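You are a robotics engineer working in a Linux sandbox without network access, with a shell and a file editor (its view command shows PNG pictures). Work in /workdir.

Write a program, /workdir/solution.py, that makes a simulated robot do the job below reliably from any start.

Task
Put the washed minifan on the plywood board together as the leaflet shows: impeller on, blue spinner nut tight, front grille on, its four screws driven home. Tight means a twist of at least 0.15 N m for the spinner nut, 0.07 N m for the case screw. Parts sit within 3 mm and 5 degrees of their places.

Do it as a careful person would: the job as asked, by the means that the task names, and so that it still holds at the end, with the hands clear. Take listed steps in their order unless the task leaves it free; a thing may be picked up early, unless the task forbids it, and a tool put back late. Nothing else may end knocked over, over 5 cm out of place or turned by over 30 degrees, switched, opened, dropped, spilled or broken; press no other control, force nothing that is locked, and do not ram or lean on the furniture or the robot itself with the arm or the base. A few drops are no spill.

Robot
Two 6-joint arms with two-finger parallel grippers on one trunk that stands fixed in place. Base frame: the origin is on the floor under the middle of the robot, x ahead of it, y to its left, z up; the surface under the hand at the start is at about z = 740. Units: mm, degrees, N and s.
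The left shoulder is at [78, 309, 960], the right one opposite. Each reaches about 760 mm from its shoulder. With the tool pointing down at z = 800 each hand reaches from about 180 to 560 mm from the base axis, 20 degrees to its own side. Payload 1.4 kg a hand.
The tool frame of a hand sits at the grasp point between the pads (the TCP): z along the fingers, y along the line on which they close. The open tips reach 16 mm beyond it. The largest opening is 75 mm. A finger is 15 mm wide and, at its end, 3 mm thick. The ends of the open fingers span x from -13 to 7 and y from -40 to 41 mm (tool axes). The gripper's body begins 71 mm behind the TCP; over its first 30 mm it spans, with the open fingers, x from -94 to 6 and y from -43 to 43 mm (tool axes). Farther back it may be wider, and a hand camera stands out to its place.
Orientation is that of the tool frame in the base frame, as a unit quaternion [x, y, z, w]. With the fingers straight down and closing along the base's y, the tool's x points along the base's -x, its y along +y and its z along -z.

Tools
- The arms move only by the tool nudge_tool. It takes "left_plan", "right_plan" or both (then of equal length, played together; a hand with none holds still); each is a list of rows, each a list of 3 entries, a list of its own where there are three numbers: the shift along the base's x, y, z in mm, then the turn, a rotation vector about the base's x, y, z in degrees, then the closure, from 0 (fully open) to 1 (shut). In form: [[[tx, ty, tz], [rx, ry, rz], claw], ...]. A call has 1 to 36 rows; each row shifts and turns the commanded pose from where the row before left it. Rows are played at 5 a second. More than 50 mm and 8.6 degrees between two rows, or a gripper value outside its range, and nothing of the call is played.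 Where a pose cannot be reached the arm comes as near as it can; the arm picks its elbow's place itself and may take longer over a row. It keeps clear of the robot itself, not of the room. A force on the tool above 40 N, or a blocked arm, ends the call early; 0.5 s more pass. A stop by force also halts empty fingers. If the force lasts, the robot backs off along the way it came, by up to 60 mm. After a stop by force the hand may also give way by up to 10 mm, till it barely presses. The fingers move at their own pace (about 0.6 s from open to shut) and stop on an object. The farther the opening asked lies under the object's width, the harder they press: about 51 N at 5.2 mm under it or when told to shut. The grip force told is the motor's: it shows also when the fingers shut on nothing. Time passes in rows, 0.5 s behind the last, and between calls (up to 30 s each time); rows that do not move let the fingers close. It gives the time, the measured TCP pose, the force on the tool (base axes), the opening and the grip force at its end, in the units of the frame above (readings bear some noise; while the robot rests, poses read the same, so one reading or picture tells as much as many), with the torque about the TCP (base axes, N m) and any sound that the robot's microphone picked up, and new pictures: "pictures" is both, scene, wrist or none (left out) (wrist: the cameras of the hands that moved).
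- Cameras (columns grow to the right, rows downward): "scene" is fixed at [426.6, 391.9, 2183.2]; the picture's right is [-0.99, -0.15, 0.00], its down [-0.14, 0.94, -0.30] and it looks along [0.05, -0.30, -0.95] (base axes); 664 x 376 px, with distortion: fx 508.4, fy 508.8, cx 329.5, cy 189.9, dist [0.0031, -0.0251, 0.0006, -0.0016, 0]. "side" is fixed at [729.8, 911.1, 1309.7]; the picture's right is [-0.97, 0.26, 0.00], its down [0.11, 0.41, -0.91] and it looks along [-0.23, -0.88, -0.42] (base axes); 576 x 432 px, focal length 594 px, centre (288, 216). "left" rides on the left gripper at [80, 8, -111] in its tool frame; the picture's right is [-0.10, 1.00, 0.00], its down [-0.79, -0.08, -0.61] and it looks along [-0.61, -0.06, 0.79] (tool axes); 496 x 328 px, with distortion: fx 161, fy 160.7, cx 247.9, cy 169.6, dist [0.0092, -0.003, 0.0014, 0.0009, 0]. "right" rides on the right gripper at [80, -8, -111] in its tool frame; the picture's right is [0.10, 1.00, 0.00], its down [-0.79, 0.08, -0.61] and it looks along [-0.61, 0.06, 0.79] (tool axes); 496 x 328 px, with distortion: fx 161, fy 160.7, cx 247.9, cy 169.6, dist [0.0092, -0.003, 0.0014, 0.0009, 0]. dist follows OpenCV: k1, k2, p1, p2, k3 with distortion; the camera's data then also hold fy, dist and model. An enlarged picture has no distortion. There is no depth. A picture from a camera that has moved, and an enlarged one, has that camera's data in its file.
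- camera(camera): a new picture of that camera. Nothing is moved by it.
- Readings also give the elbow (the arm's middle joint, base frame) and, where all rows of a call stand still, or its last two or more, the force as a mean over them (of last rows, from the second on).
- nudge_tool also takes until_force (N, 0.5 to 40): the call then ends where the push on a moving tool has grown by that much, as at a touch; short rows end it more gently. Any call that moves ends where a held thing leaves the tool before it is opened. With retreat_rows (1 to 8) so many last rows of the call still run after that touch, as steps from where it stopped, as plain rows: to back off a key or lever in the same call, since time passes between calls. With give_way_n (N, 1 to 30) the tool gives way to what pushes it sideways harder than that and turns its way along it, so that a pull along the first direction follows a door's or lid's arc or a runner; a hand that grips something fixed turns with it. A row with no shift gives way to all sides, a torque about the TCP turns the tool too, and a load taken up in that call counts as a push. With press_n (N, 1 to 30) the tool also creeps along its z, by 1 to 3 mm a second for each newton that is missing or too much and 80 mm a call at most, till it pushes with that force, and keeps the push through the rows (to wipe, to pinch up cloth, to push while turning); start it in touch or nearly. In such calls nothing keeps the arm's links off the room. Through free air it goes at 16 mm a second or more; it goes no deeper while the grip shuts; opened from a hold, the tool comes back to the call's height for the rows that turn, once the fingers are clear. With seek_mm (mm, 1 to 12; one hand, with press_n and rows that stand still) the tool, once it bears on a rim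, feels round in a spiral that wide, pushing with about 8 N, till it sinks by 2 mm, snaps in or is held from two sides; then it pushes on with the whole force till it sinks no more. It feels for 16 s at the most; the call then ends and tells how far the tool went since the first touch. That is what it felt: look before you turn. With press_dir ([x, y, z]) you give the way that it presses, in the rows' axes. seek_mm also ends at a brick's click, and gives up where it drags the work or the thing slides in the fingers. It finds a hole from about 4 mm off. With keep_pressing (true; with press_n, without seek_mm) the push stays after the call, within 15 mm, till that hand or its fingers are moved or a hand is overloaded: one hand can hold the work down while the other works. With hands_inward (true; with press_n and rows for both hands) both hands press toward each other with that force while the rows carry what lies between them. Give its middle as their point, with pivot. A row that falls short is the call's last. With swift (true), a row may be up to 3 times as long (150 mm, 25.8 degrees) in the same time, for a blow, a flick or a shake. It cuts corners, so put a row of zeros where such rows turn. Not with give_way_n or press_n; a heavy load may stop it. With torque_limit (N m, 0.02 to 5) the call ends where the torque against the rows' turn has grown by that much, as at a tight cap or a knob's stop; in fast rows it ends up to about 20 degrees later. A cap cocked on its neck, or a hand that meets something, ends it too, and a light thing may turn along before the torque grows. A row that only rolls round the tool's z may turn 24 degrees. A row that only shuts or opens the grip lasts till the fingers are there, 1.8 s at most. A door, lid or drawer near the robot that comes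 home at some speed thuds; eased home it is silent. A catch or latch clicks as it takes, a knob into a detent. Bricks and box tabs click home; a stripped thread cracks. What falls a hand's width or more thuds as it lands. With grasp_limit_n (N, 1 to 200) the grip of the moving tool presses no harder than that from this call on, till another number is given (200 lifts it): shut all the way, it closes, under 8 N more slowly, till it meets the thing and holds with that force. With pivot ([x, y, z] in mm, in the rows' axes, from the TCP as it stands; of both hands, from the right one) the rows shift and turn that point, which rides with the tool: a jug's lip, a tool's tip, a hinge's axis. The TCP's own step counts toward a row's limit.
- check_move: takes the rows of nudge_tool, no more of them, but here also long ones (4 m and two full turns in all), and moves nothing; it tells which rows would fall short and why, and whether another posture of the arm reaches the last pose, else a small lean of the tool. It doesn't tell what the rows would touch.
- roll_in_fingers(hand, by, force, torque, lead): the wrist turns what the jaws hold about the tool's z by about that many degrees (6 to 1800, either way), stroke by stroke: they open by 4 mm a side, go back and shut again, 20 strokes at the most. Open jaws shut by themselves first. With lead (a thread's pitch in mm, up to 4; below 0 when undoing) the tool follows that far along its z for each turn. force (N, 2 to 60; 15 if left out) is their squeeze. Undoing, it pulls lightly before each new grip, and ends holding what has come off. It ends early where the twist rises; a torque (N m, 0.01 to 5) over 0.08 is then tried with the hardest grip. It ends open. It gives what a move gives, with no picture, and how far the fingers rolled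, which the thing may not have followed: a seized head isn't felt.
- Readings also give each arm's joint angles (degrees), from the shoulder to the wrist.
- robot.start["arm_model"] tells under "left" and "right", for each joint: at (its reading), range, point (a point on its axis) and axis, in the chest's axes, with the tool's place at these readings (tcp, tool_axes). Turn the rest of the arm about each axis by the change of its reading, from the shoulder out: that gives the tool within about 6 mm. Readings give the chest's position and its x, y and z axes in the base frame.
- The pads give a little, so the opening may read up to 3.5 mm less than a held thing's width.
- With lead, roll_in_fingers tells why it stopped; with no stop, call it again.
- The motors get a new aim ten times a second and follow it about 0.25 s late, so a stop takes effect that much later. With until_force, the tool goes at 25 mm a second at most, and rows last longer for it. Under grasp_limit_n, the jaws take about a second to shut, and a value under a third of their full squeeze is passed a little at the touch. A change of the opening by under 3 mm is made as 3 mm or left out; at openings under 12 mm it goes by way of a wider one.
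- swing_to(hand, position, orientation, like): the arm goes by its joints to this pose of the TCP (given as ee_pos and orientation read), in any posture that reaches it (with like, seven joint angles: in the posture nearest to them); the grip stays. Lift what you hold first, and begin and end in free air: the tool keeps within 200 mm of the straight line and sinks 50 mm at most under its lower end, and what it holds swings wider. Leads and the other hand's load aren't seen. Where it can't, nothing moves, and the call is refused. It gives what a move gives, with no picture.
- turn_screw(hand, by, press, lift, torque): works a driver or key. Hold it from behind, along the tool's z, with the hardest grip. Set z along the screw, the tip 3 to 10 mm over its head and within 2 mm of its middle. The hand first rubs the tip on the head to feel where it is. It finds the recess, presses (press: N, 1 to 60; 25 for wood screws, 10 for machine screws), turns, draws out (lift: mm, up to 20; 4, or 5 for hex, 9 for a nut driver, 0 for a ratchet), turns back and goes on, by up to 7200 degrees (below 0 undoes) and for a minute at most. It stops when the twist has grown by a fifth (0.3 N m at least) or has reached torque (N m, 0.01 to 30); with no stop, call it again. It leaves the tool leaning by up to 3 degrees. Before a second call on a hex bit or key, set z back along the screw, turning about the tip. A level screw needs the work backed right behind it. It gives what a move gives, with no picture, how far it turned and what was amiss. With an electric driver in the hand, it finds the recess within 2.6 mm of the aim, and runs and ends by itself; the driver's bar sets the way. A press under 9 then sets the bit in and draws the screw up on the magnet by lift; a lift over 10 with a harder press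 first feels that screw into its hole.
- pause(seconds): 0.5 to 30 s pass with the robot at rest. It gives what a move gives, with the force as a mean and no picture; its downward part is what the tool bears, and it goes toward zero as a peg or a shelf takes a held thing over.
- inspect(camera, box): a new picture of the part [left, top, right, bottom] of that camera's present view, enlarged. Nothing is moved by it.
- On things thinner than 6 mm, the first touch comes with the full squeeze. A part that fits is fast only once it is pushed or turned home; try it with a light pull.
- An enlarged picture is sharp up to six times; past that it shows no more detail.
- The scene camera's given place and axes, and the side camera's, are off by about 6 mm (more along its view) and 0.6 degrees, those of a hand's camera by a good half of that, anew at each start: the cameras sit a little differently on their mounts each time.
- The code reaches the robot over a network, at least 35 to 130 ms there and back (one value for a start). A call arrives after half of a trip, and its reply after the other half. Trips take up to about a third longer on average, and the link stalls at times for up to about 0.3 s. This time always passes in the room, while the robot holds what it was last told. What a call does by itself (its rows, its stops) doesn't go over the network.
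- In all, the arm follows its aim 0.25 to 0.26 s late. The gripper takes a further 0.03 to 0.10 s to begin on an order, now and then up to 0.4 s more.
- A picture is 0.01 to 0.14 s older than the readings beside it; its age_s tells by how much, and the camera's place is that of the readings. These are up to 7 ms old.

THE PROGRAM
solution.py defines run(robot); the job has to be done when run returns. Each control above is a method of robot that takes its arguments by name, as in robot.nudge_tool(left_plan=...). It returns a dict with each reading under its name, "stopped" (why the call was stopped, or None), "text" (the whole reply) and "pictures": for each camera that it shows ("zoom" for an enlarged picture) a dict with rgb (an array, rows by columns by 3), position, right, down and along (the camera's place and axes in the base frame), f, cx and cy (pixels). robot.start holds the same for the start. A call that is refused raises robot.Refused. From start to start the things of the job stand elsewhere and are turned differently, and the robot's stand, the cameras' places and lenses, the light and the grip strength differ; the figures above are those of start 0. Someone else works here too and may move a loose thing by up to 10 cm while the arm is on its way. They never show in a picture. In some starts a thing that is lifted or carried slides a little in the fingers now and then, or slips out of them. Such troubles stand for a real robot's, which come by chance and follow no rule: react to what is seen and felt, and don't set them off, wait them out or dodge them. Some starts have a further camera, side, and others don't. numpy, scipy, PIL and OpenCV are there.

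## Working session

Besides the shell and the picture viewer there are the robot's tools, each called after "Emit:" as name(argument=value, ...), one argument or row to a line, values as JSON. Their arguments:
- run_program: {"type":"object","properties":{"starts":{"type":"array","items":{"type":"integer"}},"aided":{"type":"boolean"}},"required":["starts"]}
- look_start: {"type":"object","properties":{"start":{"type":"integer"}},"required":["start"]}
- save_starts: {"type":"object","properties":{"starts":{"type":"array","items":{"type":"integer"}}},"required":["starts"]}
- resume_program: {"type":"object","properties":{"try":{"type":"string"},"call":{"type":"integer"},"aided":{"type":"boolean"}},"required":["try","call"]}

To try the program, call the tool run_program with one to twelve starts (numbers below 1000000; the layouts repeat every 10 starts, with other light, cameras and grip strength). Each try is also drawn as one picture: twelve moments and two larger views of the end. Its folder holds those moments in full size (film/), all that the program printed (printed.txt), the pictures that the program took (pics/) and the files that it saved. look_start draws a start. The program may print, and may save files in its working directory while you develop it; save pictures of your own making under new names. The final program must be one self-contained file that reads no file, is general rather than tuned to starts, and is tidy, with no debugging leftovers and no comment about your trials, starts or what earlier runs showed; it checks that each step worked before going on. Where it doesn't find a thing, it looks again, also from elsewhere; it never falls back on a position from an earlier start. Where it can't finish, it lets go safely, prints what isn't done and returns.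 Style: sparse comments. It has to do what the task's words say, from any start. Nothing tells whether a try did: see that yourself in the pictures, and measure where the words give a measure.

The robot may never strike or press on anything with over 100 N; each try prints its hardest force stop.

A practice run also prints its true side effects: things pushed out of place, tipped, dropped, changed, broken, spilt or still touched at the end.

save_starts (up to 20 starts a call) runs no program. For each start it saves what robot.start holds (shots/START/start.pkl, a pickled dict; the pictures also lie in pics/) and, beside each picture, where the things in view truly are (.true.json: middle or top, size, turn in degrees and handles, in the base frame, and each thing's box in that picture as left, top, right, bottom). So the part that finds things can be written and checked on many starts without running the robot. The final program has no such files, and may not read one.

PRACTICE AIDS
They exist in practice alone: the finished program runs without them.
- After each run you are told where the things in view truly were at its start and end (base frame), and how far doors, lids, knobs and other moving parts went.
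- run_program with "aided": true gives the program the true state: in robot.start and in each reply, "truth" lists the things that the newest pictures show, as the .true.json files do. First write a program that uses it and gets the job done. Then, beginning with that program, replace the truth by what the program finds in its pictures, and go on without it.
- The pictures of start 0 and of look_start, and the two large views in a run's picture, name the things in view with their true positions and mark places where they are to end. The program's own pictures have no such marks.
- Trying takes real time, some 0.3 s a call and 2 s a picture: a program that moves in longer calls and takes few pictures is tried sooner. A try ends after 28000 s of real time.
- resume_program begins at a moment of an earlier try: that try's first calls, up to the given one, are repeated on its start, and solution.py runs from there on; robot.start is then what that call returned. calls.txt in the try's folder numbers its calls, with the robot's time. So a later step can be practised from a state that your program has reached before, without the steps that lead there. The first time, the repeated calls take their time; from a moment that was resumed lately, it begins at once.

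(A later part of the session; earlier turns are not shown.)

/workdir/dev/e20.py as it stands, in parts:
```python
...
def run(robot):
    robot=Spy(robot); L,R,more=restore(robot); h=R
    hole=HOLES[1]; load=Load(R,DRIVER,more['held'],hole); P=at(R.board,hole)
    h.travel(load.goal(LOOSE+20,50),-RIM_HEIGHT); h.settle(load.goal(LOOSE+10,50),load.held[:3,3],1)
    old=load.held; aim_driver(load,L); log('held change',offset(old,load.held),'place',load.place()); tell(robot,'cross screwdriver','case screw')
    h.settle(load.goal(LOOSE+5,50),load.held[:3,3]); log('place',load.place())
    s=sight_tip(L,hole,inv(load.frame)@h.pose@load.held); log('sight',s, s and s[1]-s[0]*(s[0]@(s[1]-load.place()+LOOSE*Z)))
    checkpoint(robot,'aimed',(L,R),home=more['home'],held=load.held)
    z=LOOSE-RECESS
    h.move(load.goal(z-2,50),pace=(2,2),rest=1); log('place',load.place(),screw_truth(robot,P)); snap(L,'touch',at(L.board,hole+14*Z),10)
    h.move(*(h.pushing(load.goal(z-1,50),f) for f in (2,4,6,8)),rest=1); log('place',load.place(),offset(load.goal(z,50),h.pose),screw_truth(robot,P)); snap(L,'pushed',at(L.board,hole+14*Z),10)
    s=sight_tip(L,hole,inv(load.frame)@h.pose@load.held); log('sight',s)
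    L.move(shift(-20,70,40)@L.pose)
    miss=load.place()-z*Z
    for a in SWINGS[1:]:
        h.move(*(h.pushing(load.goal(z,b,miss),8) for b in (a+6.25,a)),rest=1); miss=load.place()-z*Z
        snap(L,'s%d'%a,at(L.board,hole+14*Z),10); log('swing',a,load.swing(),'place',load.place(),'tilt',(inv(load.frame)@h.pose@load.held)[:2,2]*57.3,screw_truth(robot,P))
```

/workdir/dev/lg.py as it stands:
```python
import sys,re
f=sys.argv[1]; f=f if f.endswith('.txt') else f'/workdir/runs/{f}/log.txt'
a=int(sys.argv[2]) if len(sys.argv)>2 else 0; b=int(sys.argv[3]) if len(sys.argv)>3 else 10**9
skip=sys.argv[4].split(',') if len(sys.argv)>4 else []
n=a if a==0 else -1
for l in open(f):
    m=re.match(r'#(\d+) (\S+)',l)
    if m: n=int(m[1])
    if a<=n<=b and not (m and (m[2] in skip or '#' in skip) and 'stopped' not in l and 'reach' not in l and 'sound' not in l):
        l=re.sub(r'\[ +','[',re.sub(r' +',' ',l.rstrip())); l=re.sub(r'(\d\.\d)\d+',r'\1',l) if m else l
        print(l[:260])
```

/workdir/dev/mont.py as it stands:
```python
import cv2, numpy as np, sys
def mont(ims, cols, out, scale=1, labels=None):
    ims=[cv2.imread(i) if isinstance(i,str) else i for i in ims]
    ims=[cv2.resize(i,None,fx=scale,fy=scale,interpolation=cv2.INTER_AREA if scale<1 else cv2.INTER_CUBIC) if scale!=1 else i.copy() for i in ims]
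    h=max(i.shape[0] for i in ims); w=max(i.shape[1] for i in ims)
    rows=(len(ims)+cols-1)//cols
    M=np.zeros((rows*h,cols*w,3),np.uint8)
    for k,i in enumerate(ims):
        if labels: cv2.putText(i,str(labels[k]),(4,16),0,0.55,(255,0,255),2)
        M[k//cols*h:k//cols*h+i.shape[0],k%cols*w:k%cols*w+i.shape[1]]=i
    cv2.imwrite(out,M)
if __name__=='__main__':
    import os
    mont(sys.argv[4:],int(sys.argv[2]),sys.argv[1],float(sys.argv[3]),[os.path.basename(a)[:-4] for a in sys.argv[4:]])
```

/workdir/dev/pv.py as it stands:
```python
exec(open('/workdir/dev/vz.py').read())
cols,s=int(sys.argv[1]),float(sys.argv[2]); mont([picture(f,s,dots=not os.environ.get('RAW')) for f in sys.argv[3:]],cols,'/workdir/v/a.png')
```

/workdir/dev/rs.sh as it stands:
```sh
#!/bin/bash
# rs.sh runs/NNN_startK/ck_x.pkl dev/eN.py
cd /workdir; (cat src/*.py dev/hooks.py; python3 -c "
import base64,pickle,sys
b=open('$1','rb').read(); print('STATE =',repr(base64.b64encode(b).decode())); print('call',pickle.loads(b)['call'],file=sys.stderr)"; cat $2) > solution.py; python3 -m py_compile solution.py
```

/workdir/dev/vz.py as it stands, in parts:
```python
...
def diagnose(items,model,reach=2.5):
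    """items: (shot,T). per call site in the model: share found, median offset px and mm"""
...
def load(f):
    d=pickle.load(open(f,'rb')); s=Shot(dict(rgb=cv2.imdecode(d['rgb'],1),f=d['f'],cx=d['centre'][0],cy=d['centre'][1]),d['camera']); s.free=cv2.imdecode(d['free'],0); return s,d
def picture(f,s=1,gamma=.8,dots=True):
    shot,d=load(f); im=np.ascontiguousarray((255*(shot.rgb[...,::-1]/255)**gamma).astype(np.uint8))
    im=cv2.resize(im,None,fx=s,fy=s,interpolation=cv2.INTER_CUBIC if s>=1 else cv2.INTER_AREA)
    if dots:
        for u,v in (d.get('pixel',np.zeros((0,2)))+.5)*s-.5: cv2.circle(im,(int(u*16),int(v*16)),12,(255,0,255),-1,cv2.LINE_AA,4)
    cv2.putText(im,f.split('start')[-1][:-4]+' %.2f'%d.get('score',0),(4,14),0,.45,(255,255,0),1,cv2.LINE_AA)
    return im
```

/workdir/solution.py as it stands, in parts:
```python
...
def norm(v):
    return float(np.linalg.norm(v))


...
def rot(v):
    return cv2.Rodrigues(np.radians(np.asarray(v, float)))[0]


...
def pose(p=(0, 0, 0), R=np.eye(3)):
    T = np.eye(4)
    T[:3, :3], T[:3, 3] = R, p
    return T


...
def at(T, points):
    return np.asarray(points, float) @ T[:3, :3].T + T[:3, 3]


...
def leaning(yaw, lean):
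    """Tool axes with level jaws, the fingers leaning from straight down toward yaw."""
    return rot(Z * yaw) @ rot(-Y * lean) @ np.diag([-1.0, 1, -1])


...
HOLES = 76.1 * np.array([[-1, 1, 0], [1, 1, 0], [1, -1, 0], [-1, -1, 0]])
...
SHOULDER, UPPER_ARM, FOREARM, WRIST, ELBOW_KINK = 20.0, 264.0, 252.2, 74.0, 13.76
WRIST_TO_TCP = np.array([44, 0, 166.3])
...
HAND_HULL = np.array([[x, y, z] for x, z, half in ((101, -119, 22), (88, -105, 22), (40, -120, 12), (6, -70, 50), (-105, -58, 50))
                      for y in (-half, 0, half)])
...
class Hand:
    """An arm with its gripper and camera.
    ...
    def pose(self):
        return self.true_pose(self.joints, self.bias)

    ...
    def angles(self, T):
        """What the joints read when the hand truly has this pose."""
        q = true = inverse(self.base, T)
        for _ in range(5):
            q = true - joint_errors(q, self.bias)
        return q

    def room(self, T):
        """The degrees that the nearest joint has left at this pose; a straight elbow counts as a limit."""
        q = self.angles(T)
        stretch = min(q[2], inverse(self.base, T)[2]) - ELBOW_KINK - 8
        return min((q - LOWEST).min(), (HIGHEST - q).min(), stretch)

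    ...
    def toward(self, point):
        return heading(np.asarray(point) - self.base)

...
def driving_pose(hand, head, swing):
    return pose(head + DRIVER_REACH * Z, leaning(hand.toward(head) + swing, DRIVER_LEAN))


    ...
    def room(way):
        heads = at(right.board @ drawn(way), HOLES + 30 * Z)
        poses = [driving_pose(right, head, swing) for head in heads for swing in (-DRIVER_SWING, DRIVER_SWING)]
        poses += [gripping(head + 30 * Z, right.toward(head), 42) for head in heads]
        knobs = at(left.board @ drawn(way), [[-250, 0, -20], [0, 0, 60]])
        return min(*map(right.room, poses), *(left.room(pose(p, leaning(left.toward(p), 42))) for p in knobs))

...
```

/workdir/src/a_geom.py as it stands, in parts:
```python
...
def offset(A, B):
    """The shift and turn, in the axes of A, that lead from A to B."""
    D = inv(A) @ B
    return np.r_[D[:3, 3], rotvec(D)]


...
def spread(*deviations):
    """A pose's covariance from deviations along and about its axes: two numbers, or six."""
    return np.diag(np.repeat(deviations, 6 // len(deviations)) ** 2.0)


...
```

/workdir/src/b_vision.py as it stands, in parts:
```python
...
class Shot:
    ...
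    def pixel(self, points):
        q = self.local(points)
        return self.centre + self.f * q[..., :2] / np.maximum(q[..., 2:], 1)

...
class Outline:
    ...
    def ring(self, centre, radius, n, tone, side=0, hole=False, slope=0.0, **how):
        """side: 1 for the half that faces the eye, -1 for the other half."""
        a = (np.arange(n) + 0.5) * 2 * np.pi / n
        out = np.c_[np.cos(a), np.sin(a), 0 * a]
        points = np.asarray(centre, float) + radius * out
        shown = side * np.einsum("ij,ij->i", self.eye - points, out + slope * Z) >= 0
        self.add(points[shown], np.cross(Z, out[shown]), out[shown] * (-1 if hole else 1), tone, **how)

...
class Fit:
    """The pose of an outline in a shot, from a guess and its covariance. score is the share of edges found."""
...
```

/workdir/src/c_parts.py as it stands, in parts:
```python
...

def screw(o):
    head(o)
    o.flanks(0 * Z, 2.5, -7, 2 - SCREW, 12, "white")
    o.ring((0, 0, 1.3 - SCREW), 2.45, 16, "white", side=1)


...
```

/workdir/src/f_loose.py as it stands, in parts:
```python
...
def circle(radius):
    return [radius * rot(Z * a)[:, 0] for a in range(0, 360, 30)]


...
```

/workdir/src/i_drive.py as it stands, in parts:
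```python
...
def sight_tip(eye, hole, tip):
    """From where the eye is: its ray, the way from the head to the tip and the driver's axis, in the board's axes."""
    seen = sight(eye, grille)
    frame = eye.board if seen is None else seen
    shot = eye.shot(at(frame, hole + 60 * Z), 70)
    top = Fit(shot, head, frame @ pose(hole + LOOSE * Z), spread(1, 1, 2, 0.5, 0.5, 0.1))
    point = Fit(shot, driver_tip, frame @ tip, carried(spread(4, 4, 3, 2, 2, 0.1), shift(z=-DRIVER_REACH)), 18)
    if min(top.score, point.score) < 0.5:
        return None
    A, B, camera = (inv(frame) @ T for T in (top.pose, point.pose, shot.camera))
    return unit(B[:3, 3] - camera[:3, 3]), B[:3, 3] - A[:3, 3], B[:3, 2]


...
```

View /workdir/v/a.png

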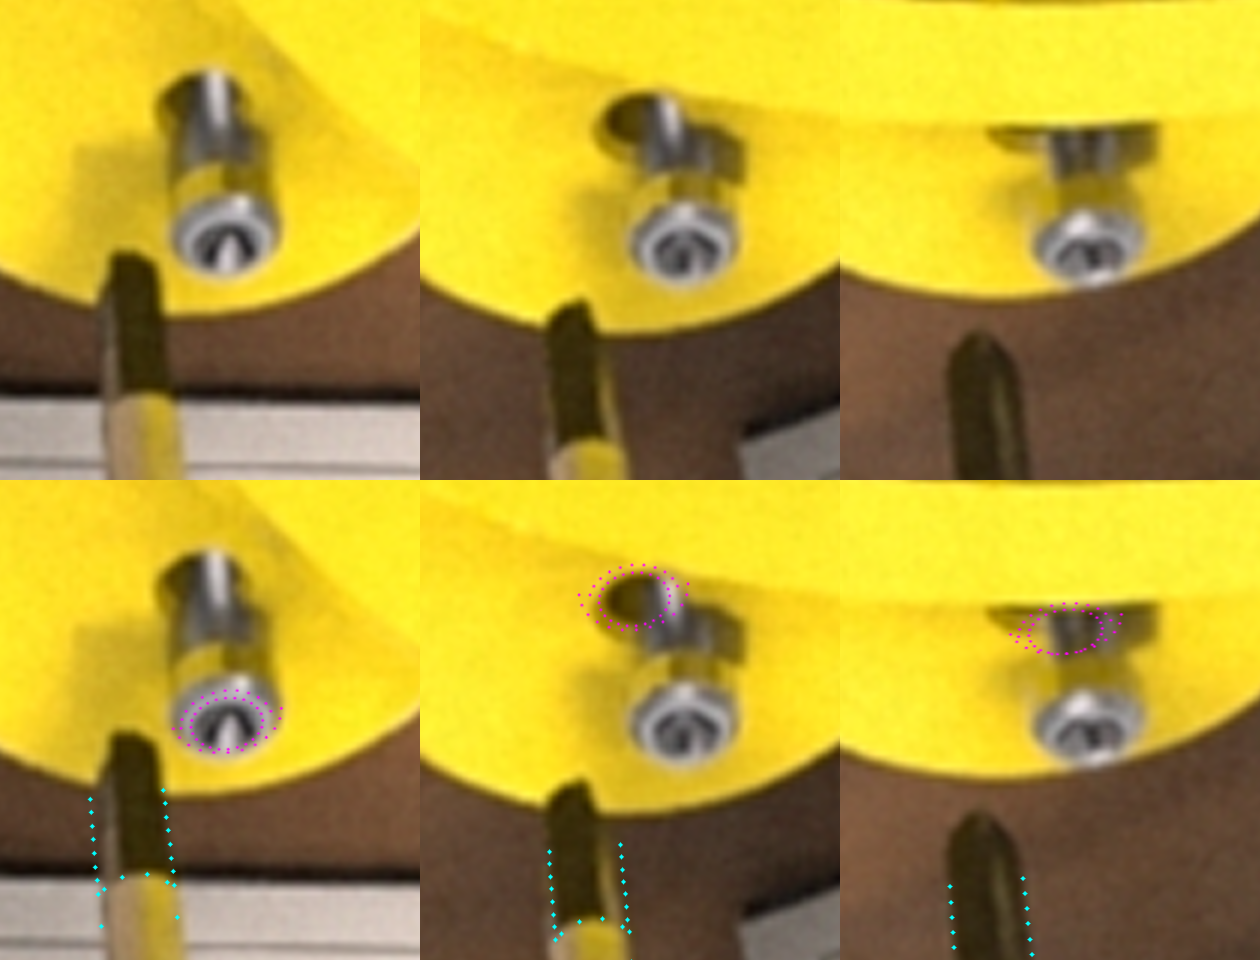

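```bash
cd /workdir; python3 dev/lg.py 025_start1 258 340 travel | grep -v "TRUE\|take t" | cut -c1-200
```

```text
CHECKPOINT grille 258
 f046_grille score 0.87 n 363 off [1.17 2.61 0.03 -0.05 0.02 -0.44] 0.3s
HOLE [-76.1 76.1 0. ]
 f047_screw_in_holder score 0.58 n 95 off [0.07 -2.42 2.22 -0.02 -0.24 0. ] 0.1s
#266 settle t419.3 r at [180.9 -79.3 -48.0] err [-0.4 -0.3 -0.5] [-0.0 0.2 0.1] F [0. -0.6 0.9] M [-0.0, 0.0, 0.0] gap 22.8 0.1
 f048_screw_in_holder score 0.62 n 100 off [-0.16 -0.85 -0.14 -0.16 0.24 0. ] 0.1s
 f049_screw score 0.72 n 54 off [0.52 0.02 -0.4 1.31 -0.91 -0. ] 0.1s
 f050_grille score 0.91 n 128 off [0.09 1.95 1.66 0.22 0.15 -0.2 ] 0.1s
#273 settle t430.9 r at [-69.2 76.2 41.1] err [0.3 -0.7 1. ] [-0.1 -0.0 -0.0] F [1.3 1.1 0.6] M [0.0, 0.0, -0.0] gap 7.7 41.4
#274 settle t431.8 r at [-69.2 74.8 38.2 ] err [-0.4 0.1 -2. ] [-0.0 0.0 0. ] F [-2.7 -1. -0.2] M [0.0, -0.0, 0.0] gap 7.7 41.1
#275 settle t432.8 r at [-71.2 76.3 41.9] err [1.7 0.5 1.8 ] [0.3 -0.2 0.1 ] F [5.9 1.9 1.2] M [-0.0, 0.0, -0.0] gap 7.7 41.4
#276 settle t433.7 r at [-68.7 74.3 37.3] err [-1.1 0.2 -2.8 ] [0.1 0.3 0.2] F [-2.1 -1.7 -0.7] M [0.0, -0.0, -0.0] gap 7.7 40.8
#277 settle t434.5 r at [-70.5 76.5 42.9] err [1.5 -0.1 2.7 ] [0.0 -0.3 -0.2] F [-4.4 -3.2 -0.7] M [0.0, 0.0, 0.0] gap 7.7 41.3
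#278 set_on t436.8 r at [-69.4 75.1 30.9] err [-0.2 0.1 2.7] [-0. -0.0 -0.2] F [-6.6 -2.9 -0.7] M [0.0, 0.0, -0.0] gap 7.7 41.2
#279 relax t437.6 r at [-70.3 75.6 33.3] err [0.9 0.3 2.4] [0.0 -0.2 -0. ] F [-2.6 -0.2 -0.2] M [0.0, -0.0, -0.0] gap 7.7 41.5
#280 let_go t438.6 r at [-70.2 76.2 34.1] err [1.1 -0.2 3.3] [0.0 -0.2 -0.3] F [-2.7 -1. -0.1] M [0.0, 0.0, -0.0] gap 13.6 0.1
#281 let_go t440.7 r at [-71.5 76.9 82.7] err [0.9 0.4 3.6] [0.0 -0.3 -0.3] F [-1. -0.4 -0.7] M [0.0, -0.0, 0.0] gap 13.6 0.1
HOLE [-76.1 -76.1 0. ]
 f051_screw_in_holder score 0.71 n 95 off [-0.07 -2.94 2.46 -0.2 -0.06 -0. ] 0.1s
#287 settle t448.8 r at [179.8 -128.7 -47.4] err [-0.2 -0.4 -0.7] [-0. 0.0 -0.0] F [-0.2 -0.1 -0.2] M [0.0, 0.0, -0.0] gap 22.8 0.1
 f052_screw_in_holder score 0.72 n 96 off [0.1 -0.87 -0.04 -0.06 0.12 -0. ] 0.1s
 f053_screw score 0.73 n 59 off [0.76 -0.06 -0.53 -3.31 -0.48 0.01] 0.1s
 f054_grille score 0.86 n 153 off [-0.25 0.04 0.93 -0.09 0.11 -0.31] 0.1s
#294 settle t460.6 r at [-71.0 -76.1 40.3 ] err [0.2 -0.5 0.6] [0.4 0.1 -0.3] F [0.6 0.1 0.5] M [0.0, 0.0, 0.0] gap 8.0 31.3
#295 settle t461.4 r at [-71.7 -76.7 39.1] err [0.1 0.3 -0.4] [0.0 0. 0.0] F [0.4 0.2 -0.1] M [0.0, 0.0, -0.0] gap 8.0 30.2
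#296 set_on t463.7 r at [-72.3 -77.3 28.0] err [0.0 1.1 0.5] [0.0 0. 0.2 ] F [1.5 0. 2.4] M [-0.0, 0.0, -0.0] gap 8.0 30.8
#297 relax t464.5 r at [-72.3 -77.8 28.1] err [-0.2 0.4 -0. ] [0.0 -0.1 -0.0] F [-1.6 -1.5 -0.6] M [-0.0, 0.0, -0.0] gap 8.0 30.1
#298 let_go t465.8 r at [-72.8 -78.1 27.5] err [-0.1 1. -0.6] [-0.0 -0.1 0.3] F [-2.1 -1.4 -0.7] M [0.0, 0.0, 0.0] gap 12.9 0.0
#299 let_go t467.6 r at [-73.7 -78.7 72.2] err [0.3 0.9 -0.3] [-0.0 -0.2 -0.0] F [-3.3 -1.4 -1.3] M [0.0, 0.0, 0.0] gap 12.9 0.0
HOLE [76.1 76.1 0. ]
 f055_screw_in_holder score 0.67 n 95 off [0.65 -1.4 1.13 -0.46 -0.34 -0. ] 0.1s
#305 settle t475.3 r at [221.9 -78.0 -48.8 ] err [-0.6 -0.0 -0.8] [0.1 0.0 -0.0] F [1. -0.2 0.8] M [-0.0, -0.0, 0.0] gap 22.0 0.0
#306 settle t476.2 r at [220.4 -77.4 -47.6] err [0.8 0.5 0.2] [0.1 -0.0 0.1 ] F [-0.7 -1.1 -0.2] M [-0.0, 0.0, 0.0] gap 22.0 0.0
#307 settle t477.0 r at [221.4 -77.6 -48.0] err [-0.0 0.0 -0.0] [-0.0 0.1 -0.0] F [0.1 1.1 -0.5] M [0.0, -0.0, -0.0] gap 22.0 0.0
 f056_screw_in_holder score 0.71 n 95 off [-0.04 -0.62 0.41 0.1 0.12 -0. ] 0.1s
 f057_screw score 0.79 n 59 off [0.4 -0.01 0.32 -1.25 -0.14 0. ] 0.1s
 f058_grille score 0.89 n 255 off [0.9 -0.95 -1.07 0.16 -0.08 0.24] 0.1s
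#314 settle t487.5 r at [76.2 74.6 37.5] err [-0. 0.5 0.2] [0.1 0.0 -0.2] F [3.6 0.5 0. ] M [0.0, 0.0, 0.0] gap 8.0 31.8
#315 set_on t489.7 r at [76. 74.8 26.6] err [0.2 0.6 1.3] [0.3 -0.0 -0.2] F [-0.1 -0.1 -0.2] M [0.0, 0.0, 0.0] gap 8.0 31.7
#316 relax t490.6 r at [75.9 75.1 27.0] err [0.1 -0.1 0.5] [0.2 0.1 -0.1 ] F [5.3 2. 0. ] M [-0.0, 0.0, -0.0] gap 8.0 31.8
#317 let_go t491.9 r at [76.4 75.7 26.6] err [0.5 -1. -0.2] [-0.2 -0.2 -0.0] F [2.7 0.1 0.9] M [-0.0, 0.0, 0.0] gap 14.0 0.1
#318 let_go t493.8 r at [75.2 76.7 72.1] err [1.3 -0.0 0.5] [0.0 -0.2 -0. ] F [-5. -1.9 -0.1] M [-0.0, -0.0, 0.0] gap 14.0 0.1
HOLE [76.1 -76.1 0. ]
 f059_screw_in_holder score 0.70 n 94 off [-0.42 -1.33 1.36 -0.26 -0.16 0. ] 0.1s
#324 settle t500.9 r at [220.8 -127.3 -48.3] err [-0.3 -0.3 -0.5] [0.0 0.2 0.1] F [-0.8 -0.7 0.3] M [-0.0, 0.0, 0.0] gap 22.8 0.1
 f060_screw_in_holder score 0.80 n 95 off [0.36 -0.64 0.29 -0.11 0.09 -0. ] 0.1s
 f061_screw score 0.71 n 50 off [0.64 0.05 0.06 -3.47 -0.52 0.01] 0.1s
 f062_grille score 0.85 n 215 off [0.39 -1.11 -0.67 -0.31 -0.01 -0.32] 0.1s
#331 settle t510.1 r at [77.2 -76.8 36.0] err [-0.0 -1.2 -1.4] [0.2 0.1 0. ] F [1.3 1.7 0.2] M [-0.0, -0.0, -0.0] gap 8.0 30.2
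#332 settle t510.9 r at [75.9 -77.9 38.2] err [0.1 0.3 0.6] [-0.2 -0.2 0.2] F [-1.8 -1.3 0.7] M [0.0, 0.0, -0.0] gap 8.0 29.9
#333 set_on t513.4 r at [76.8 -78.5 28.0] err [-0.9 0.1 2.5] [-0.3 -0. 0.2] F [0.6 1.3 2.4] M [0.0, -0.0, 0.0] gap 8.0 30.2
#334 relax t514.2 r at [76.7 -78.9 28.3] err [-0.1 0.3 0.4] [-0.2 0.1 -0.0] F [-2. -2.4 -0.4] M [0.0, -0.0, 0.0] gap 8.0 30.5
#335 let_go t515.2 r at [77.5 -79.6 28.5] err [-1.2 0.3 0.5] [-0.3 -0.1 0.0] F [0.7 1.4 0.2] M [0.0, 0.0, -0.0] gap 12.9 0.2
#336 let_go t517.1 r at [76.5 -80.0 71.9] err [0.6 0.8 -1.5] [-0.3 0. 0.2] F [-0.1 0.2 -0.3] M [0.0, -0.0, 0.0] gap 12.9 0.1
CHECKPOINT screws 337
```

```bash
cd /workdir; python3 dev/pv.py 2 1.4 runs/025_start1/f05[78]*.pkl runs/025_start1/in_[10].pkl
```

```text
(no output)
```

View /workdir/v/a.png

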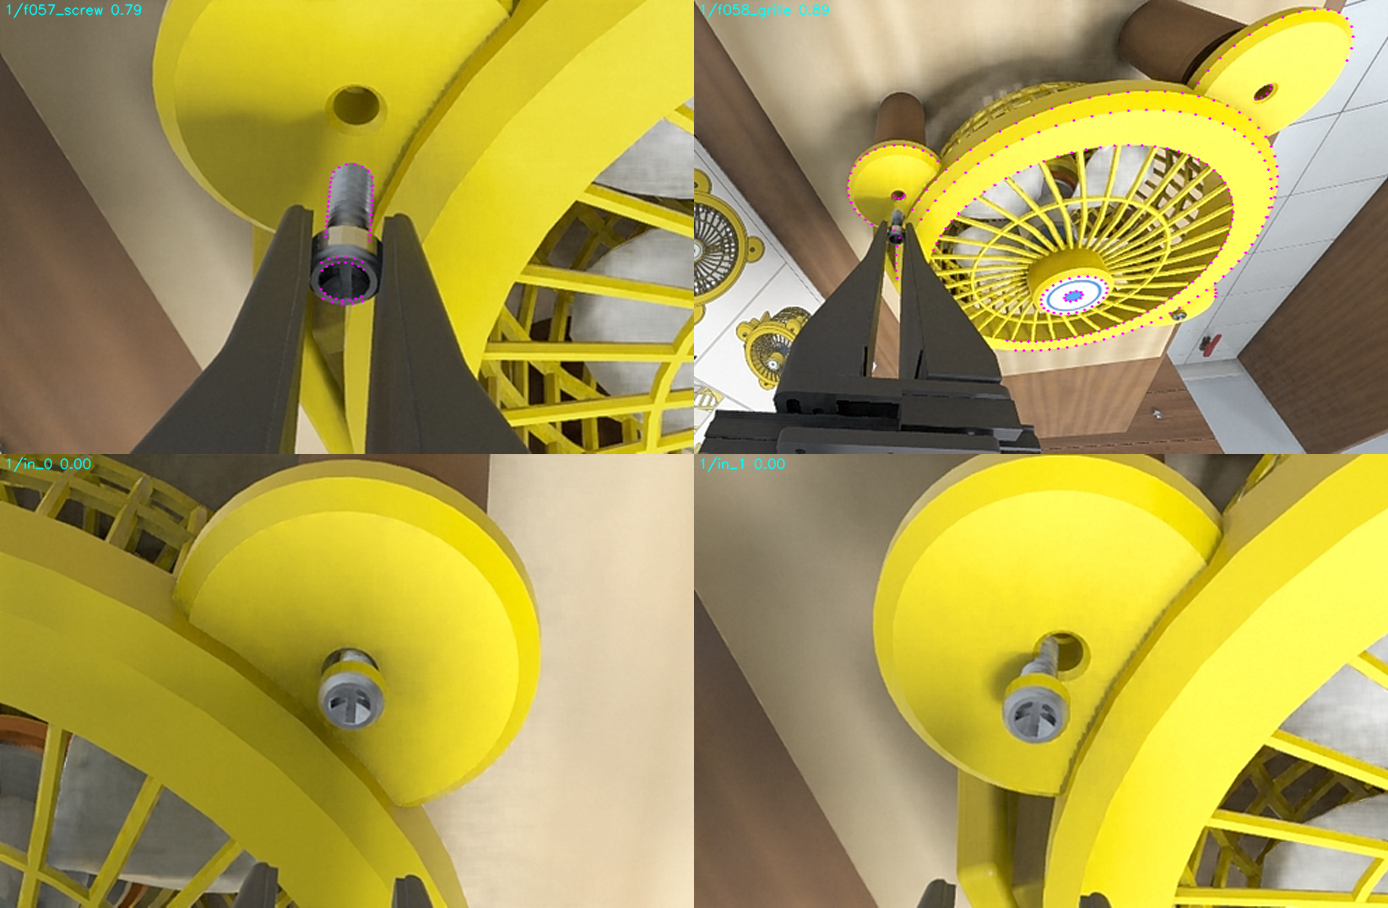

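```bash
cd /workdir; cat > dev/t32.py <<'E'
exec(open('/workdir/dev/vz.py').read())
old=head
def new(o):
    o.ring((0, 0, 0), 2.85, 24, "light", hole=True)
    o.ring((0, 0, 0), 3.65, 24, "light", side=1, weight=0.5)
    o.ring((0, 0, -1), 4.45, 32, "white")
its=[]
for n in (2,5,8):
    s,d=load(f'runs/026_start1/f{n:03d}_head.pkl')
    for m in (old,new):
        f=Fit(s,m,d['guess'],spread(2,2,2,.5,.5,.1),6); print(n,m.__name__,'%.2f'%f.score,offset(d['guess'],f.pose)[:3])
    its.append((s,f.pose))
diagnose(its,new,1.5)
for pat,name in (('screw','screw'),('screw_in_holder','screw_in_holder')):
    for m in (old,new):
        head=m; sc=[]; its=[]
        for n in sorted(glob.glob(f'runs/02[345]_start*/f*[0-9]_{pat}.pkl')):
            s,d=load(n); f=Fit(s,globals()[name],d['guess'],d['doubt'],d['tries']); sc.append(f.score); its.append((s,f.pose))
        print(pat,m.__name__,np.array(sc))
    diagnose(its,globals()[name],2.5)
E
python3 dev/t32.py
```

```text
2 head 0.65 [-1.27  3.03  3.48]
2 new 0.73 [-1.27  3.21  3.47]
5 head 0.72 [-2.15  4.84  3.95]
5 new 0.80 [-2.    5.12  4.04]
8 head 0.63 [-0.13  3.78  4.49]
8 new 0.72 [-0.06  3.99  4.51]
  72 found 0.99 px  0.53 mm  0.25 mad 0.28 con 0.38 | o.ring((0, 0, 0), 2.85, 24, "light", hole=True)
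  36 found 0.75 px  0.62 mm  0.30 mad 0.44 con 0.12 | o.ring((0, 0, 0), 3.65, 24, "light", side=1, weight=0.5)
  96 found 1.00 px -0.07 mm -0.03 mad 0.44 con 0.59 | o.ring((0, 0, -1), 4.45, 32, "white")
screw head [0.61 0.81 0.79 0.6  0.84 0.95 0.91 0.72 0.73 0.79 0.71]
screw new [0.6  0.79 0.81 0.61 0.78 0.9  0.88 0.68 0.65 0.83 0.8 ]
 145 found 0.99 px -0.07 mm -0.01 mad 0.28 con 0.83 | o.ring((0, 0, 0), 2.85, 24, "light", hole=True)
  54 found 0.83 px  0.14 mm  0.02 mad 0.27 con 0.48 | o.ring((0, 0, 0), 3.65, 24, "light", side=1, weight=0.5)
 115 found 0.92 px  0.33 mm  0.05 mad 0.52 con 0.23 | o.ring((0, 0, -1), 4.45, 32, "white")
 207 found 0.93 px -0.08 mm -0.01 mad 0.36 con 0.37 | o.flanks(0 * Z, 2.5, -7, 2 - SCREW, 12, "white")
  88 found 1.00 px  0.22 mm  0.03 mad 0.23 con 0.67 | o.ring((0, 0, 1.3 - SCREW), 2.45, 16, "white", side=1)
screw_in_holder head [0.93 0.88 0.94 0.9  0.83 0.87 0.83 0.86 0.92 0.88 0.93 0.91 0.86 0.89 0.84 0.86 0.58 0.62 0.71 0.72 0.67 0.71 0.7  0.8 ]
screw_in_holder new [0.84 0.79 0.86 0.83 0.81 0.83 0.8  0.83 0.83 0.8  0.86 0.81 0.81 0.84 0.82 0.81 0.63 0.58 0.71 0.64 0.63 0.69 0.7  0.75]
 576 found 0.95 px  0.06 mm  0.01 mad 0.21 con 0.63 | o.ring((0, 0, 0), 2.85, 24, "light", hole=True)
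 284 found 0.87 px -0.03 mm -0.00 mad 0.19 con 0.33 | o.ring((0, 0, 0), 3.65, 24, "light", side=1, weight=0.5)
 768 found 0.92 px -0.09 mm -0.02 mad 0.66 con 0.21 | o.ring((0, 0, -1), 4.45, 32, "white")
 192 found 0.87 px  0.19 mm  0.03 mad 0.36 con 0.29 | o.flanks(0 * Z, 2.5, -7.5, -10.5, 4, "white")
 480 found 0.99 px  0.09 mm  0.02 mad 0.10 con 0.43 | o.flanks(0 * Z, 9, -14, -26, 10, "dark")
 274 found 0.95 px -0.03 mm -0.01 mad 0.08 con 0.52 | o.ring((0, 0, -STANDING - 17), 9, 24, "dark", side=1)
 185 found 1.00 px -0.03 mm -0.01 mad 0.11 con 0.46 | o.ring((0, 0, -STANDING), 9, 24, "dark", side=-1, keep=lambda p: in_sight(o.eye,
```

```bash
cd /workdir; python3 - <<'E'
def sub(f,a,b,n=1):
    s=open(f).read(); assert s.count(a)>=1,(f,a); open(f,'w').write(s.replace(a,b))
sub('src/c_parts.py','''def screw(o):''','''def head_on_ear(o):
    head(o)
    o.ring((0, 0, -1), 4.45, 32, "white")


def screw(o):''')
sub('src/i_drive.py','Fit(shot, head, ','Fit(shot, head_on_ear, ')
sub('src/i_drive.py','hole + 60 * Z), 70)','hole + 65 * Z), 60)')
sub('src/i_drive.py','spread(1, 1, 2, 0.5, 0.5, 0.1))','spread(1.5, 1.5, 2, 0.5, 0.5, 0.1), 6)')
sub('dev/e20.py','HOLES[1]','HOLES[2]')
E
dev/rs.sh runs/025_start1/ck_driver.pkl dev/e20.py
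```

```text
call 381
```

Emit:
resume_program(
  try="025_start1",
  call=381,
  aided=true,
)

```text
start 1: the program ran to its end; ended at 601 s after 38 calls; force stops 0; side effects: wf driver is still touched; picture: runs/027_start1/film.png
truly, at the start (base frame, mm): fan impeller middle [491.0, -222.0, 769.0], turned -138.0 degrees; front grille middle [784.0, 140.0, 773.0], turned -138.0 degrees; spinner nut middle [580.0, 155.0, 763.0], turned 47.0 degrees; case screw middle [417.0, -87.0, 773.0], turned -138.0 degrees; case screw middle [384.0, -49.0, 773.0], turned -138.0 degrees; case screw middle [384.0, -117.0, 773.0], turned -138.0 degrees; case screw middle [350.0, -79.0, 773.0], turned -138.0 degrees; cross screwdriver middle [355.0, -243.0, 769.0], turned -48.0 degrees; motor cage middle [603.0, -33.0, 797.0], turned -138.0 degrees; perfume box middle [146.0, -462.0, 758.0], turned -141.0 degrees; fan board middle [598.0, -26.0, 780.0], turned -138.0 degrees
truly, at the end (base frame, mm): fan impeller middle [518.0, -43.0, 815.0], turned -118.0 degrees; front grille middle [518.0, -44.0, 853.0], turned -138.0 degrees; spinner nut middle [518.0, -44.0, 839.0], turned 64.0 degrees; case screw middle [523.0, 64.0, 846.0], turned -54.0 degrees; case screw middle [516.0, -153.0, 848.0], turned -165.0 degrees; case screw middle [411.0, -39.0, 846.0], turned 144.0 degrees; cross screwdriver middle [408.0, -40.0, 957.0], turned -179.0 degrees; motor cage middle [524.0, -50.0, 797.0], turned -138.0 degrees; fan board middle [517.0, -43.0, 780.0], turned -138.0 degrees
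```

```bash
cd /workdir; python3 dev/lg.py 027_start1 | cut -c1-260
```

```text
#382 travel t571.0 r at [82.1 -69.2 189.6] err [0.7 -1.2 0.8] [-1.3 0.6 -0.2 ] F [0.3 -0.1 -0.3] M [0.0, 0.0, 0.0] gap 32.2 57.0
#383 settle t572.0 r at [81.5 -70.1 178.5] err [0.8 -0.1 -0.4] [-0.0 0.0 -0.0] F [2. 0.7 0.2] M [-0.0, 0.0, -0.0] gap 32.2 56.6
#385 travel t577.1 l at [114.0 -237.5 264. ] err [-0.0 -0.4 0.1] [0.0 0.3 0.0] F [0.7 -1.1 1.2] M [0.0, 0.0, 0.0] gap 65.8 0.1
 f001_grille score 0.72 n 347 off [-0.86 1.4 -1.08 -0.27 0.03 0.07] 0.1s
 f002_head_on_ear score 0.74 n 80 off [0.41 0.1 -0.18 0.09 0.01 0. ] 0.1s
 f003_driver_tip score 0.58 n 63 off [-5.69 5.88 0.5 0.25 0.62 0. ] 0.2s
#389 travel t580.2 l at [26.6 -232.7 265.1 ] err [1.9 -0.2 0.8] [-0.3 -0.2 0.3] F [-1.4 1.2 -2. ] M [-0.0, -0.0, 0.0] gap 65.8 0.0
 f004_grille score 0.82 n 356 off [1.28 0.85 -2.42 -0.11 0.01 -0.15] 0.1s
 f005_head_on_ear score 0.72 n 80 off [0.89 0.86 1.3 0.05 -0.03 0. ] 0.1s
 f006_driver_tip score 0.73 n 62 off [-7.81 4.11 0.41 0.57 1.15 0. ] 0.2s
held change [-6.42 4.21 -0.93 1.09 0.03 0. ] place [7.12 2.08 22.83]
 TRUE case screw [517.0, -153.0, 848.0] -165.0 0 [839.0, 858.0]
 TRUE case screw [411.0, -39.0, 846.0] -138.0 0 [837.0, 855.0]
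 TRUE cross screwdriver [408.0, -48.0, 963.0] -96.0 85 [860.0, 1066.0]
#392 settle t581.8 r at [77.8 -74.5 174.9] err [-0.9 -0.5 0.0] [0.3 0.3 -0.0] F [-2.8 -0.7 -1.9] M [0.0, -0.0, -0.0] gap 31.8 57.1
#393 settle t582.8 r at [76.3 -74.9 174.7] err [-0.1 0.6 -0.2] [0.0 -0.0 0.0] F [3.1 0. -0.8] M [0.0, 0.0, 0.0] gap 31.8 57.3
#394 settle t583.6 r at [76.4 -74.5 174.3] err [0.0 0.3 -0.6] [0.0 -0.0 0.0] F [-0.8 -0.6 0. ] M [0.0, 0.0, 0.0] gap 31.8 57.0
place [-0.43 -0.15 18.58]
 f007_grille score 0.81 n 356 off [0.8 0.64 -1.37 -0.08 0.02 -0.13] 0.1s
 f008_head_on_ear score 0.71 n 80 off [0.44 0.88 1.07 0.03 -0.02 0. ] 0.1s
 f009_driver_tip score 0.67 n 71 off [-3.95 -3.09 -0.16 -0.75 0.64 0. ] 0.2s
sight (array([0.25, 0.65, -0.72]), array([-0.17, 3.94, 3.15]), array([0. , -0.02, 1. ])) [-1.05 1.59 5.74]
CHECKPOINT aimed 396
#397 run t586.2 r at [75.2 -75.2 171.5] err [0.5 1.7 5.8] [0.8 -0.4 0.0] F [0. -0.6 5.3] M [-0.3, 0.1, -0.0] gap 31.8 57.2
place [-3.88 -1.86 15.82] [([411.0, -39.0, 846.0], -138.0, 0)]
#399 run t588.0 r at [75.7 -73.8 169.4] err [5.0 10.3 19.7] [4.7 -2.9 2. ] F [-2.3 0.7 8.6] M [-0.0, 0.0, -0.0] gap 31.8 57.0
place [-2.5 0.57 13.72] [-1.94 -1.04 -0.56 0.19 -0.39 -0.37] [([411.0, -39.0, 846.0], -138.0, 0)]
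 f010_grille score 0.81 n 356 off [0.56 0.57 -1.04 -0.08 0.01 -0.12] 0.1s
 f011_head_on_ear score 0.58 n 80 off [0.11 0.8 1.18 0.04 -0.06 0. ] 0.1s
 f012_driver_tip score 0.62 n 79 off [-5.89 -1.66 1.59 -0.35 1.1 0. ] 0.2s
sight (array([0.24, 0.65, -0.72]), array([0.51, 5.06, -0.1 ]), array([0. , -0.02, 1. ]))
#403 run t590.2 l at [1.6 -282.2 294.5] err [0. 0. 0.] [0. 0. 0.] F [0.3 0.3 -1.3] M [0.0, -0.0, -0.0] gap 65.8 0.1 out of reach left hand out of reach, approached as far as the arm can: row 3 (row 3: joint 4 at its end (1 is at the shoulder); short by 20.0 mm
#404 run t591.4 r at [74.9 -74.2 170.2] err [8.8 10.5 20.2 ] [4.2 -4.7 2. ] F [0.5 -0.9 8.9] M [-0.0, 0.0, -0.0] gap 31.8 56.9
swing 37.5 37.64187813094321 place [-3.59 0.41 14.48] tilt [0.56 -0.07] [([411.0, -39.0, 846.0], -150.0, 0)]
#406 run t592.8 r at [74.6 -74.4 170.2] err [13.3 11.2 23.5] [3.9 -5.7 1.6] F [-0.5 -0.4 9.9] M [-0.2, 0.1, 0.0] gap 31.8 57.4
swing 25.0 25.336054105508282 place [-3.23 0.59 14.49] tilt [0.18 -0.13] [([411.0, -39.0, 846.0], -162.0, 0)]
#408 run t594.2 r at [75.2 -74.9 170.7] err [16.5 12.6 27.5] [4.0 -6.8 1.0] F [1.5 0.2 9.5] M [-0.1, 0.0, 0.0] gap 31.8 57.0
swing 12.5 12.789972532449099 place [-3.12 1.61 15.01] tilt [0.27 -0.56] [([411.0, -39.0, 846.0], -175.0, 0)]
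#410 run t595.6 r at [74.9 -74.2 171.0] err [18.4 13.6 29.1] [4.1 -6.8 0.7 ] F [-0.9 -0.5 7.3] M [0.0, -0.0, -0.0] gap 31.8 56.7
swing 0.0 0.5029449853157075 place [-2.89 2.83 15.32] tilt [-0. -0.63] [([411.0, -39.0, 846.0], 173.0, 0)]
#412 run t597.0 r at [75.4 -74.7 170.9] err [17.1 13.9 27.9] [4.2 -6.5 0.4] F [-0.9 -0.9 8.5] M [-0.0, 0.1, -0.0] gap 31.8 56.8
swing -12.5 -11.635177781689748 place [-2.2 2.65 15.21] tilt [-0.11 -0.61] [([411.0, -39.0, 846.0], 163.0, 0)]
#414 run t598.4 r at [75.5 -74.8 171.4] err [16.2 11.8 25.4] [3.9 -5.8 -0.3] F [-1. -1.3 6.6] M [0.0, -0.0, 0.0] gap 31.8 57.2
swing -25.0 -24.290708922741317 place [-1.83 2.45 15.68] tilt [-0.22 -0.4 ] [([411.0, -39.0, 846.0], 157.0, 0)]
#416 run t599.8 r at [75.4 -75. 171.8] err [14.3 8.1 21.2] [2.9 -5.2 -0.6] F [-0.3 -0.5 6.1] M [0.0, -0.0, -0.0] gap 31.8 57.0
swing -37.5 -36.49343247358061 place [-1.51 2.55 16.1 ] tilt [-0.35 -0.36] [([411.0, -39.0, 846.0], 149.0, 0)]
#418 run t601.2 r at [75.6 -75.8 171.6] err [11.6 3.7 17.1] [1.0 -4.9 -1.3] F [0.2 -0.6 6.5] M [0.0, 0.0, 0.0] gap 31.8 57.0
swing -50.0 -49.429194438406256 place [-0.77 2.38 15.85] tilt [-0.49 -0.45] [([411.0, -39.0, 846.0], 144.0, 0)]
```

```bash
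cd /workdir; cat > dev/t31.py <<'E'
exec(open('/workdir/dev/vz.py').read())
ims=[]; run=sys.argv[1]
for f in sorted(glob.glob(f'runs/{run}/f*_head_on_ear.pkl'))[int(sys.argv[2]):int(sys.argv[3])]:
    s,d=load(f); u,v=s.pixel(d['pose'][:3,3]); n=int(os.path.basename(f)[1:4]); S=5
    im=picture(f,S,1,1); g=f'runs/{run}/f{n+1:03d}_driver_tip.pkl'
    if os.path.exists(g):
        e=load(g)[1]
        for p in (np.vstack([e['pixel'],s.pixel(e['pose'][:3,3])])+.5)*S-.5: cv2.circle(im,tuple(p.astype(int)),2,(255,255,0),-1)
    im=cv2.getRectSubPix(im,(260,400),(u*S,v*S+100)); cv2.putText(im,str(n),(4,14),0,.45,(255,0,0),1,cv2.LINE_AA); ims.append(im)
for f in sys.argv[4:]:
    im=picture(f'runs/{run}/{f}.pkl',5,1,0); im=cv2.getRectSubPix(im,(260,400),(im.shape[1]/2,im.shape[0]/2+60)); cv2.putText(im,f,(4,14),0,.45,(255,0,0),1,cv2.LINE_AA); ims.append(im)
mont(ims,5,'/workdir/v/a.png')
E
python3 dev/t31.py 027_start1 0 9 touch pushed s37 s12 s-12 s-50
```

```text
(no output)
```

View /workdir/v/a.png

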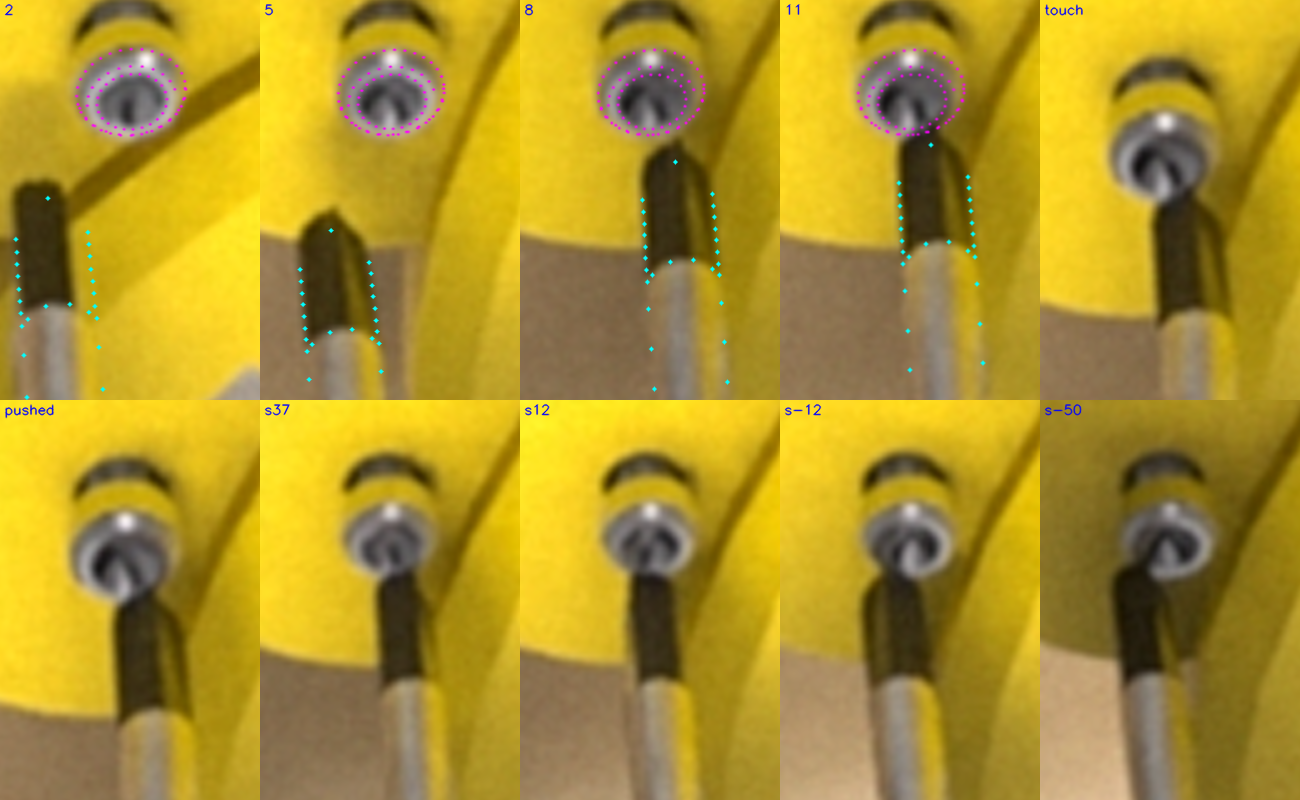

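```bash
cd /workdir; cat > dev/t33.py <<'E'
exec(open('/workdir/dev/vz.py').read())
def hands(f):
    d=pickle.load(open(f,'rb')); hs=[]
    for side in ('left','right'):
        h=Hand.__new__(Hand); h.__dict__.update(d['hands'][side]); hs.append(h)
    return hs
def body(h,T):
    q=h.angles(T); turn=rot(Z*q[0]); up,fo=(turn@rot(Y*a) for a in (q[1],q[1]+q[2]-ELBOW_KINK))
    e=h.base+SHOULDER*turn[:,0]+UPPER_ARM*up[:,2]; w=e+FOREARM*fo[:,2]; w2=at(T,-WRIST_TO_TCP)
    return np.vstack([at(T,HAND_HULL),at(T,[[0,40,16],[0,-40,16]]),np.linspace(e,w,6),np.linspace(w,w2,3),np.linspace(w2,at(T,(-44,0,-70)),3)])
if __name__=='__main__':
  for k in (1,2,3,7):
    L,R=hands(f'runs/025_start{k}/ck_ready.pkl')
    for hole in HOLES:
        P=at(L.board,hole+40*Z); D=driving_pose(R,at(R.board,hole+22*Z),50); B=np.vstack([body(R,D),D[:3,3]+50*Z,D[:3,3]-50*Z]); out=[]
        for aside in range(-75,61,15):
            best='    -    '
            for tilt,k2 in [(t,k2) for t in (45,52,60,38) for k2 in (1,.5)]:
                ray=leaning(L.toward(P)+aside,tilt)[:,2]; Rm=leaning(L.toward(P)+aside*k2,tilt-16); T=pose(P-400*ray-Rm@L.mount[:3,3],Rm)
                if L.room(T)>3: best='%d/%.0f:%3d '%(tilt,k2*2,np.linalg.norm(body(L,T)[:,None]-B,axis=2).min()); break
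            out.append(best)
        print(k,P[:2].round(),*out)
E
python3 dev/t33.py; grep -n "def run" -A25 runs/021_start*/solution.py | tail -30 | cut -c1-220
```

```text
1 [628. -49.]     -         -         -     60/2:158  52/2:117  52/2:108  52/2:102  60/2:114      -         -    
1 [ 515. -151.]     -         -         -     60/2:166  52/2:123  52/2:115  52/2:107  60/2:126      -         -    
1 [413. -39.]     -     60/1:178  52/1:157  45/2:121  45/2:110  45/2:101  45/2: 95  45/1: 86  52/1: 73      -    
1 [526.  64.]     -         -     52/1:152  45/2:108  45/2: 99  45/2: 93  45/2: 87  52/2:100  60/2:100      -    
2 [550.  91.]     -         -     52/1:151  52/2:127  45/2: 94  45/2: 89  45/2: 84  52/2: 97  60/2: 80      -    
2 [582. -58.]     -         -         -     60/2:159  52/2:116  52/2:109  52/2:102  60/2:117      -         -    
2 [433. -89.]     -         -     60/2:180  52/2:140  45/2:102  45/2: 94  45/2: 89  52/2:103  60/2:115      -    
2 [401.  59.]     -     60/1:176  52/1:155  45/1:121  45/2:106  45/2: 97  45/2: 90  45/1: 83  52/1: 76  60/1: 34 
3 [575.  53.]     -         -     60/1:162  52/2:119  52/2:108  45/2: 83  52/2: 94  52/2: 90  60/1: 31      -    
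3 [562. -99.]     -         -         -     60/2:153  52/2:110  52/2:104  52/2: 96  60/2:110      -         -    
3 [411. -87.]     -         -     60/1:178  52/2:137  45/2:100  45/2: 91  45/2: 86  52/2: 99  60/2:115      -    
3 [423.  65.]     -     60/1:172  52/1:149  45/1:113  45/2: 98  45/2: 89  45/2: 84  45/1: 76  52/1: 60  60/1: 13 
7 [609.   0.]     -         -         -     52/2:130  52/2:121  52/2:113  52/2:106  60/2:122      -         -    
7 [ 574. -148.]     -         -         -     60/2:163  52/2:121  52/2:113  60/2:137  60/2:118      -         -    
7 [ 426. -113.]     -         -     60/2:185  52/2:145  45/2:108  45/2:100  45/2: 95  52/2:108  60/1: 72      -    
7 [461.  35.]     -     60/1:184  52/1:157  45/2:116  45/2:106  45/2: 99  45/2: 93  45/1: 84  52/1: 63      -    
1010:def run(robot):
1011-    robot=Spy(robot); L,R,more=restore(robot); h=R; home=more['home']
1012-    inspect_fan(h,grille)
1013-    top=at(h.board,HOLDERS[2]); hole=at(h.board,HOLES[0])
1014-    lean=least_lean(h,[hole+14*Z,hole+45*Z],(-20,20)); yaw=approach(h,top+6*Z,lean,0,h.toward(top)+np.array([0,15,-15,30,-30,45,60,75,90])); log('lean',lean,yaw,h.toward(top))
1015-    h.travel(gripping(top+36*Z,yaw,lean,0),gap=22)
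1016-    fit=Fit(h.shot(at(h.board,HOLDERS.mean(0)),55),holders,h.board,h.doubt_of(h.board),12); top=at(fit.pose,HOLDERS[2])
1017-    snap(h,'s_hover',top+5*Z,12)
1018-    grip=gripping(top+5.5*Z,yaw,lean,0); h.move(shift(z=12)@grip,grip,pace=(7,4),rest=1); h.settle(grip,within=.7); snap(h,'s_around',top+5*Z,12)
1019-    h.move(gap=0,rest=1,grasp_limit_n=30); held=inv(h.pose)@pose(top-6.5*Z,h.board[:3,:3]); held[1,3]=0
1020-    h.move(shift(z=20)@grip,pace=(4,4)); snap(h,'s_lifted',at(h.pose@held,9*Z),12); tell(robot,'case screw')
1021-    h.travel(upright(h,held,hole+25*Z,h.toward(hole)),70)
1022-    seen=sight(h,grille); log('seen',seen is not None); seen=h.board if seen is None else seen
1023-    yaw=h.toward(hole); goal=lambda z:upright(h,held,at(seen,HOLES[0]+z*Z),yaw); where=lambda: at(inv(seen)@h.pose,held[:3,3])-HOLES[0]
1024-    h.settle(goal(10),held[:3,3]); snap(h,'s_over',at(seen,HOLES[0]+12*Z),14)
1025-    look_from(L,at(L.board,HOLES[0]),280,10); snap(L,'s_obs0',at(L.board,HOLES[0]+12*Z),14)
1026-    checkpoint(robot,'s_over',(L,R),home=home,held=held,seen=seen)
1027-    for z in range(8,-9,-2):
1028-        h.move(goal(z),pace=(1,2)); log('   z',z,where())
1029-        if z in(4,-2,-8): snap(L,'s_obs_z%d'%z,at(L.board,HOLES[0]+12*Z),14); tell(robot,'case screw')
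1030-    h.relax(); h.move(gap=16,rest=1); h.move(shift(z=30)@h.pose,pace=(5,4)); snap(L,'s_obs_free',at(L.board,HOLES[0]+12*Z),14); tell(robot,'case screw','front grille')
1031-    checkpoint(robot,'s_in',(L,R),home=home,held=held,seen=seen)
1032-    p=at(h.board,(270,-20,-87)); T=gripping(p,h.toward(p),40,0); h.travel(shift(z=10)@T,gap=0)
1033-    J=slopes(lambda x: np.r_[forward(h.base,h.joints+x)[:3,3]/1000*57.296,rotvec(forward(h.base,h.joints+x)@inv(h.reading))],6); K=np.array([80,80,80,10,10,10.])
1034-    q0=h.angles(T); r=rot(Z*h.toward(p))
1035-    for F in ([0,0,-3],[0,0,-6],[0,0,-10],[0,0,-15],[0,0,-20],[0,4,-20],[0,-4,-20],[4,0,-20],[-4,0,-20],[0,0,-10],[0,0,-3]):
```

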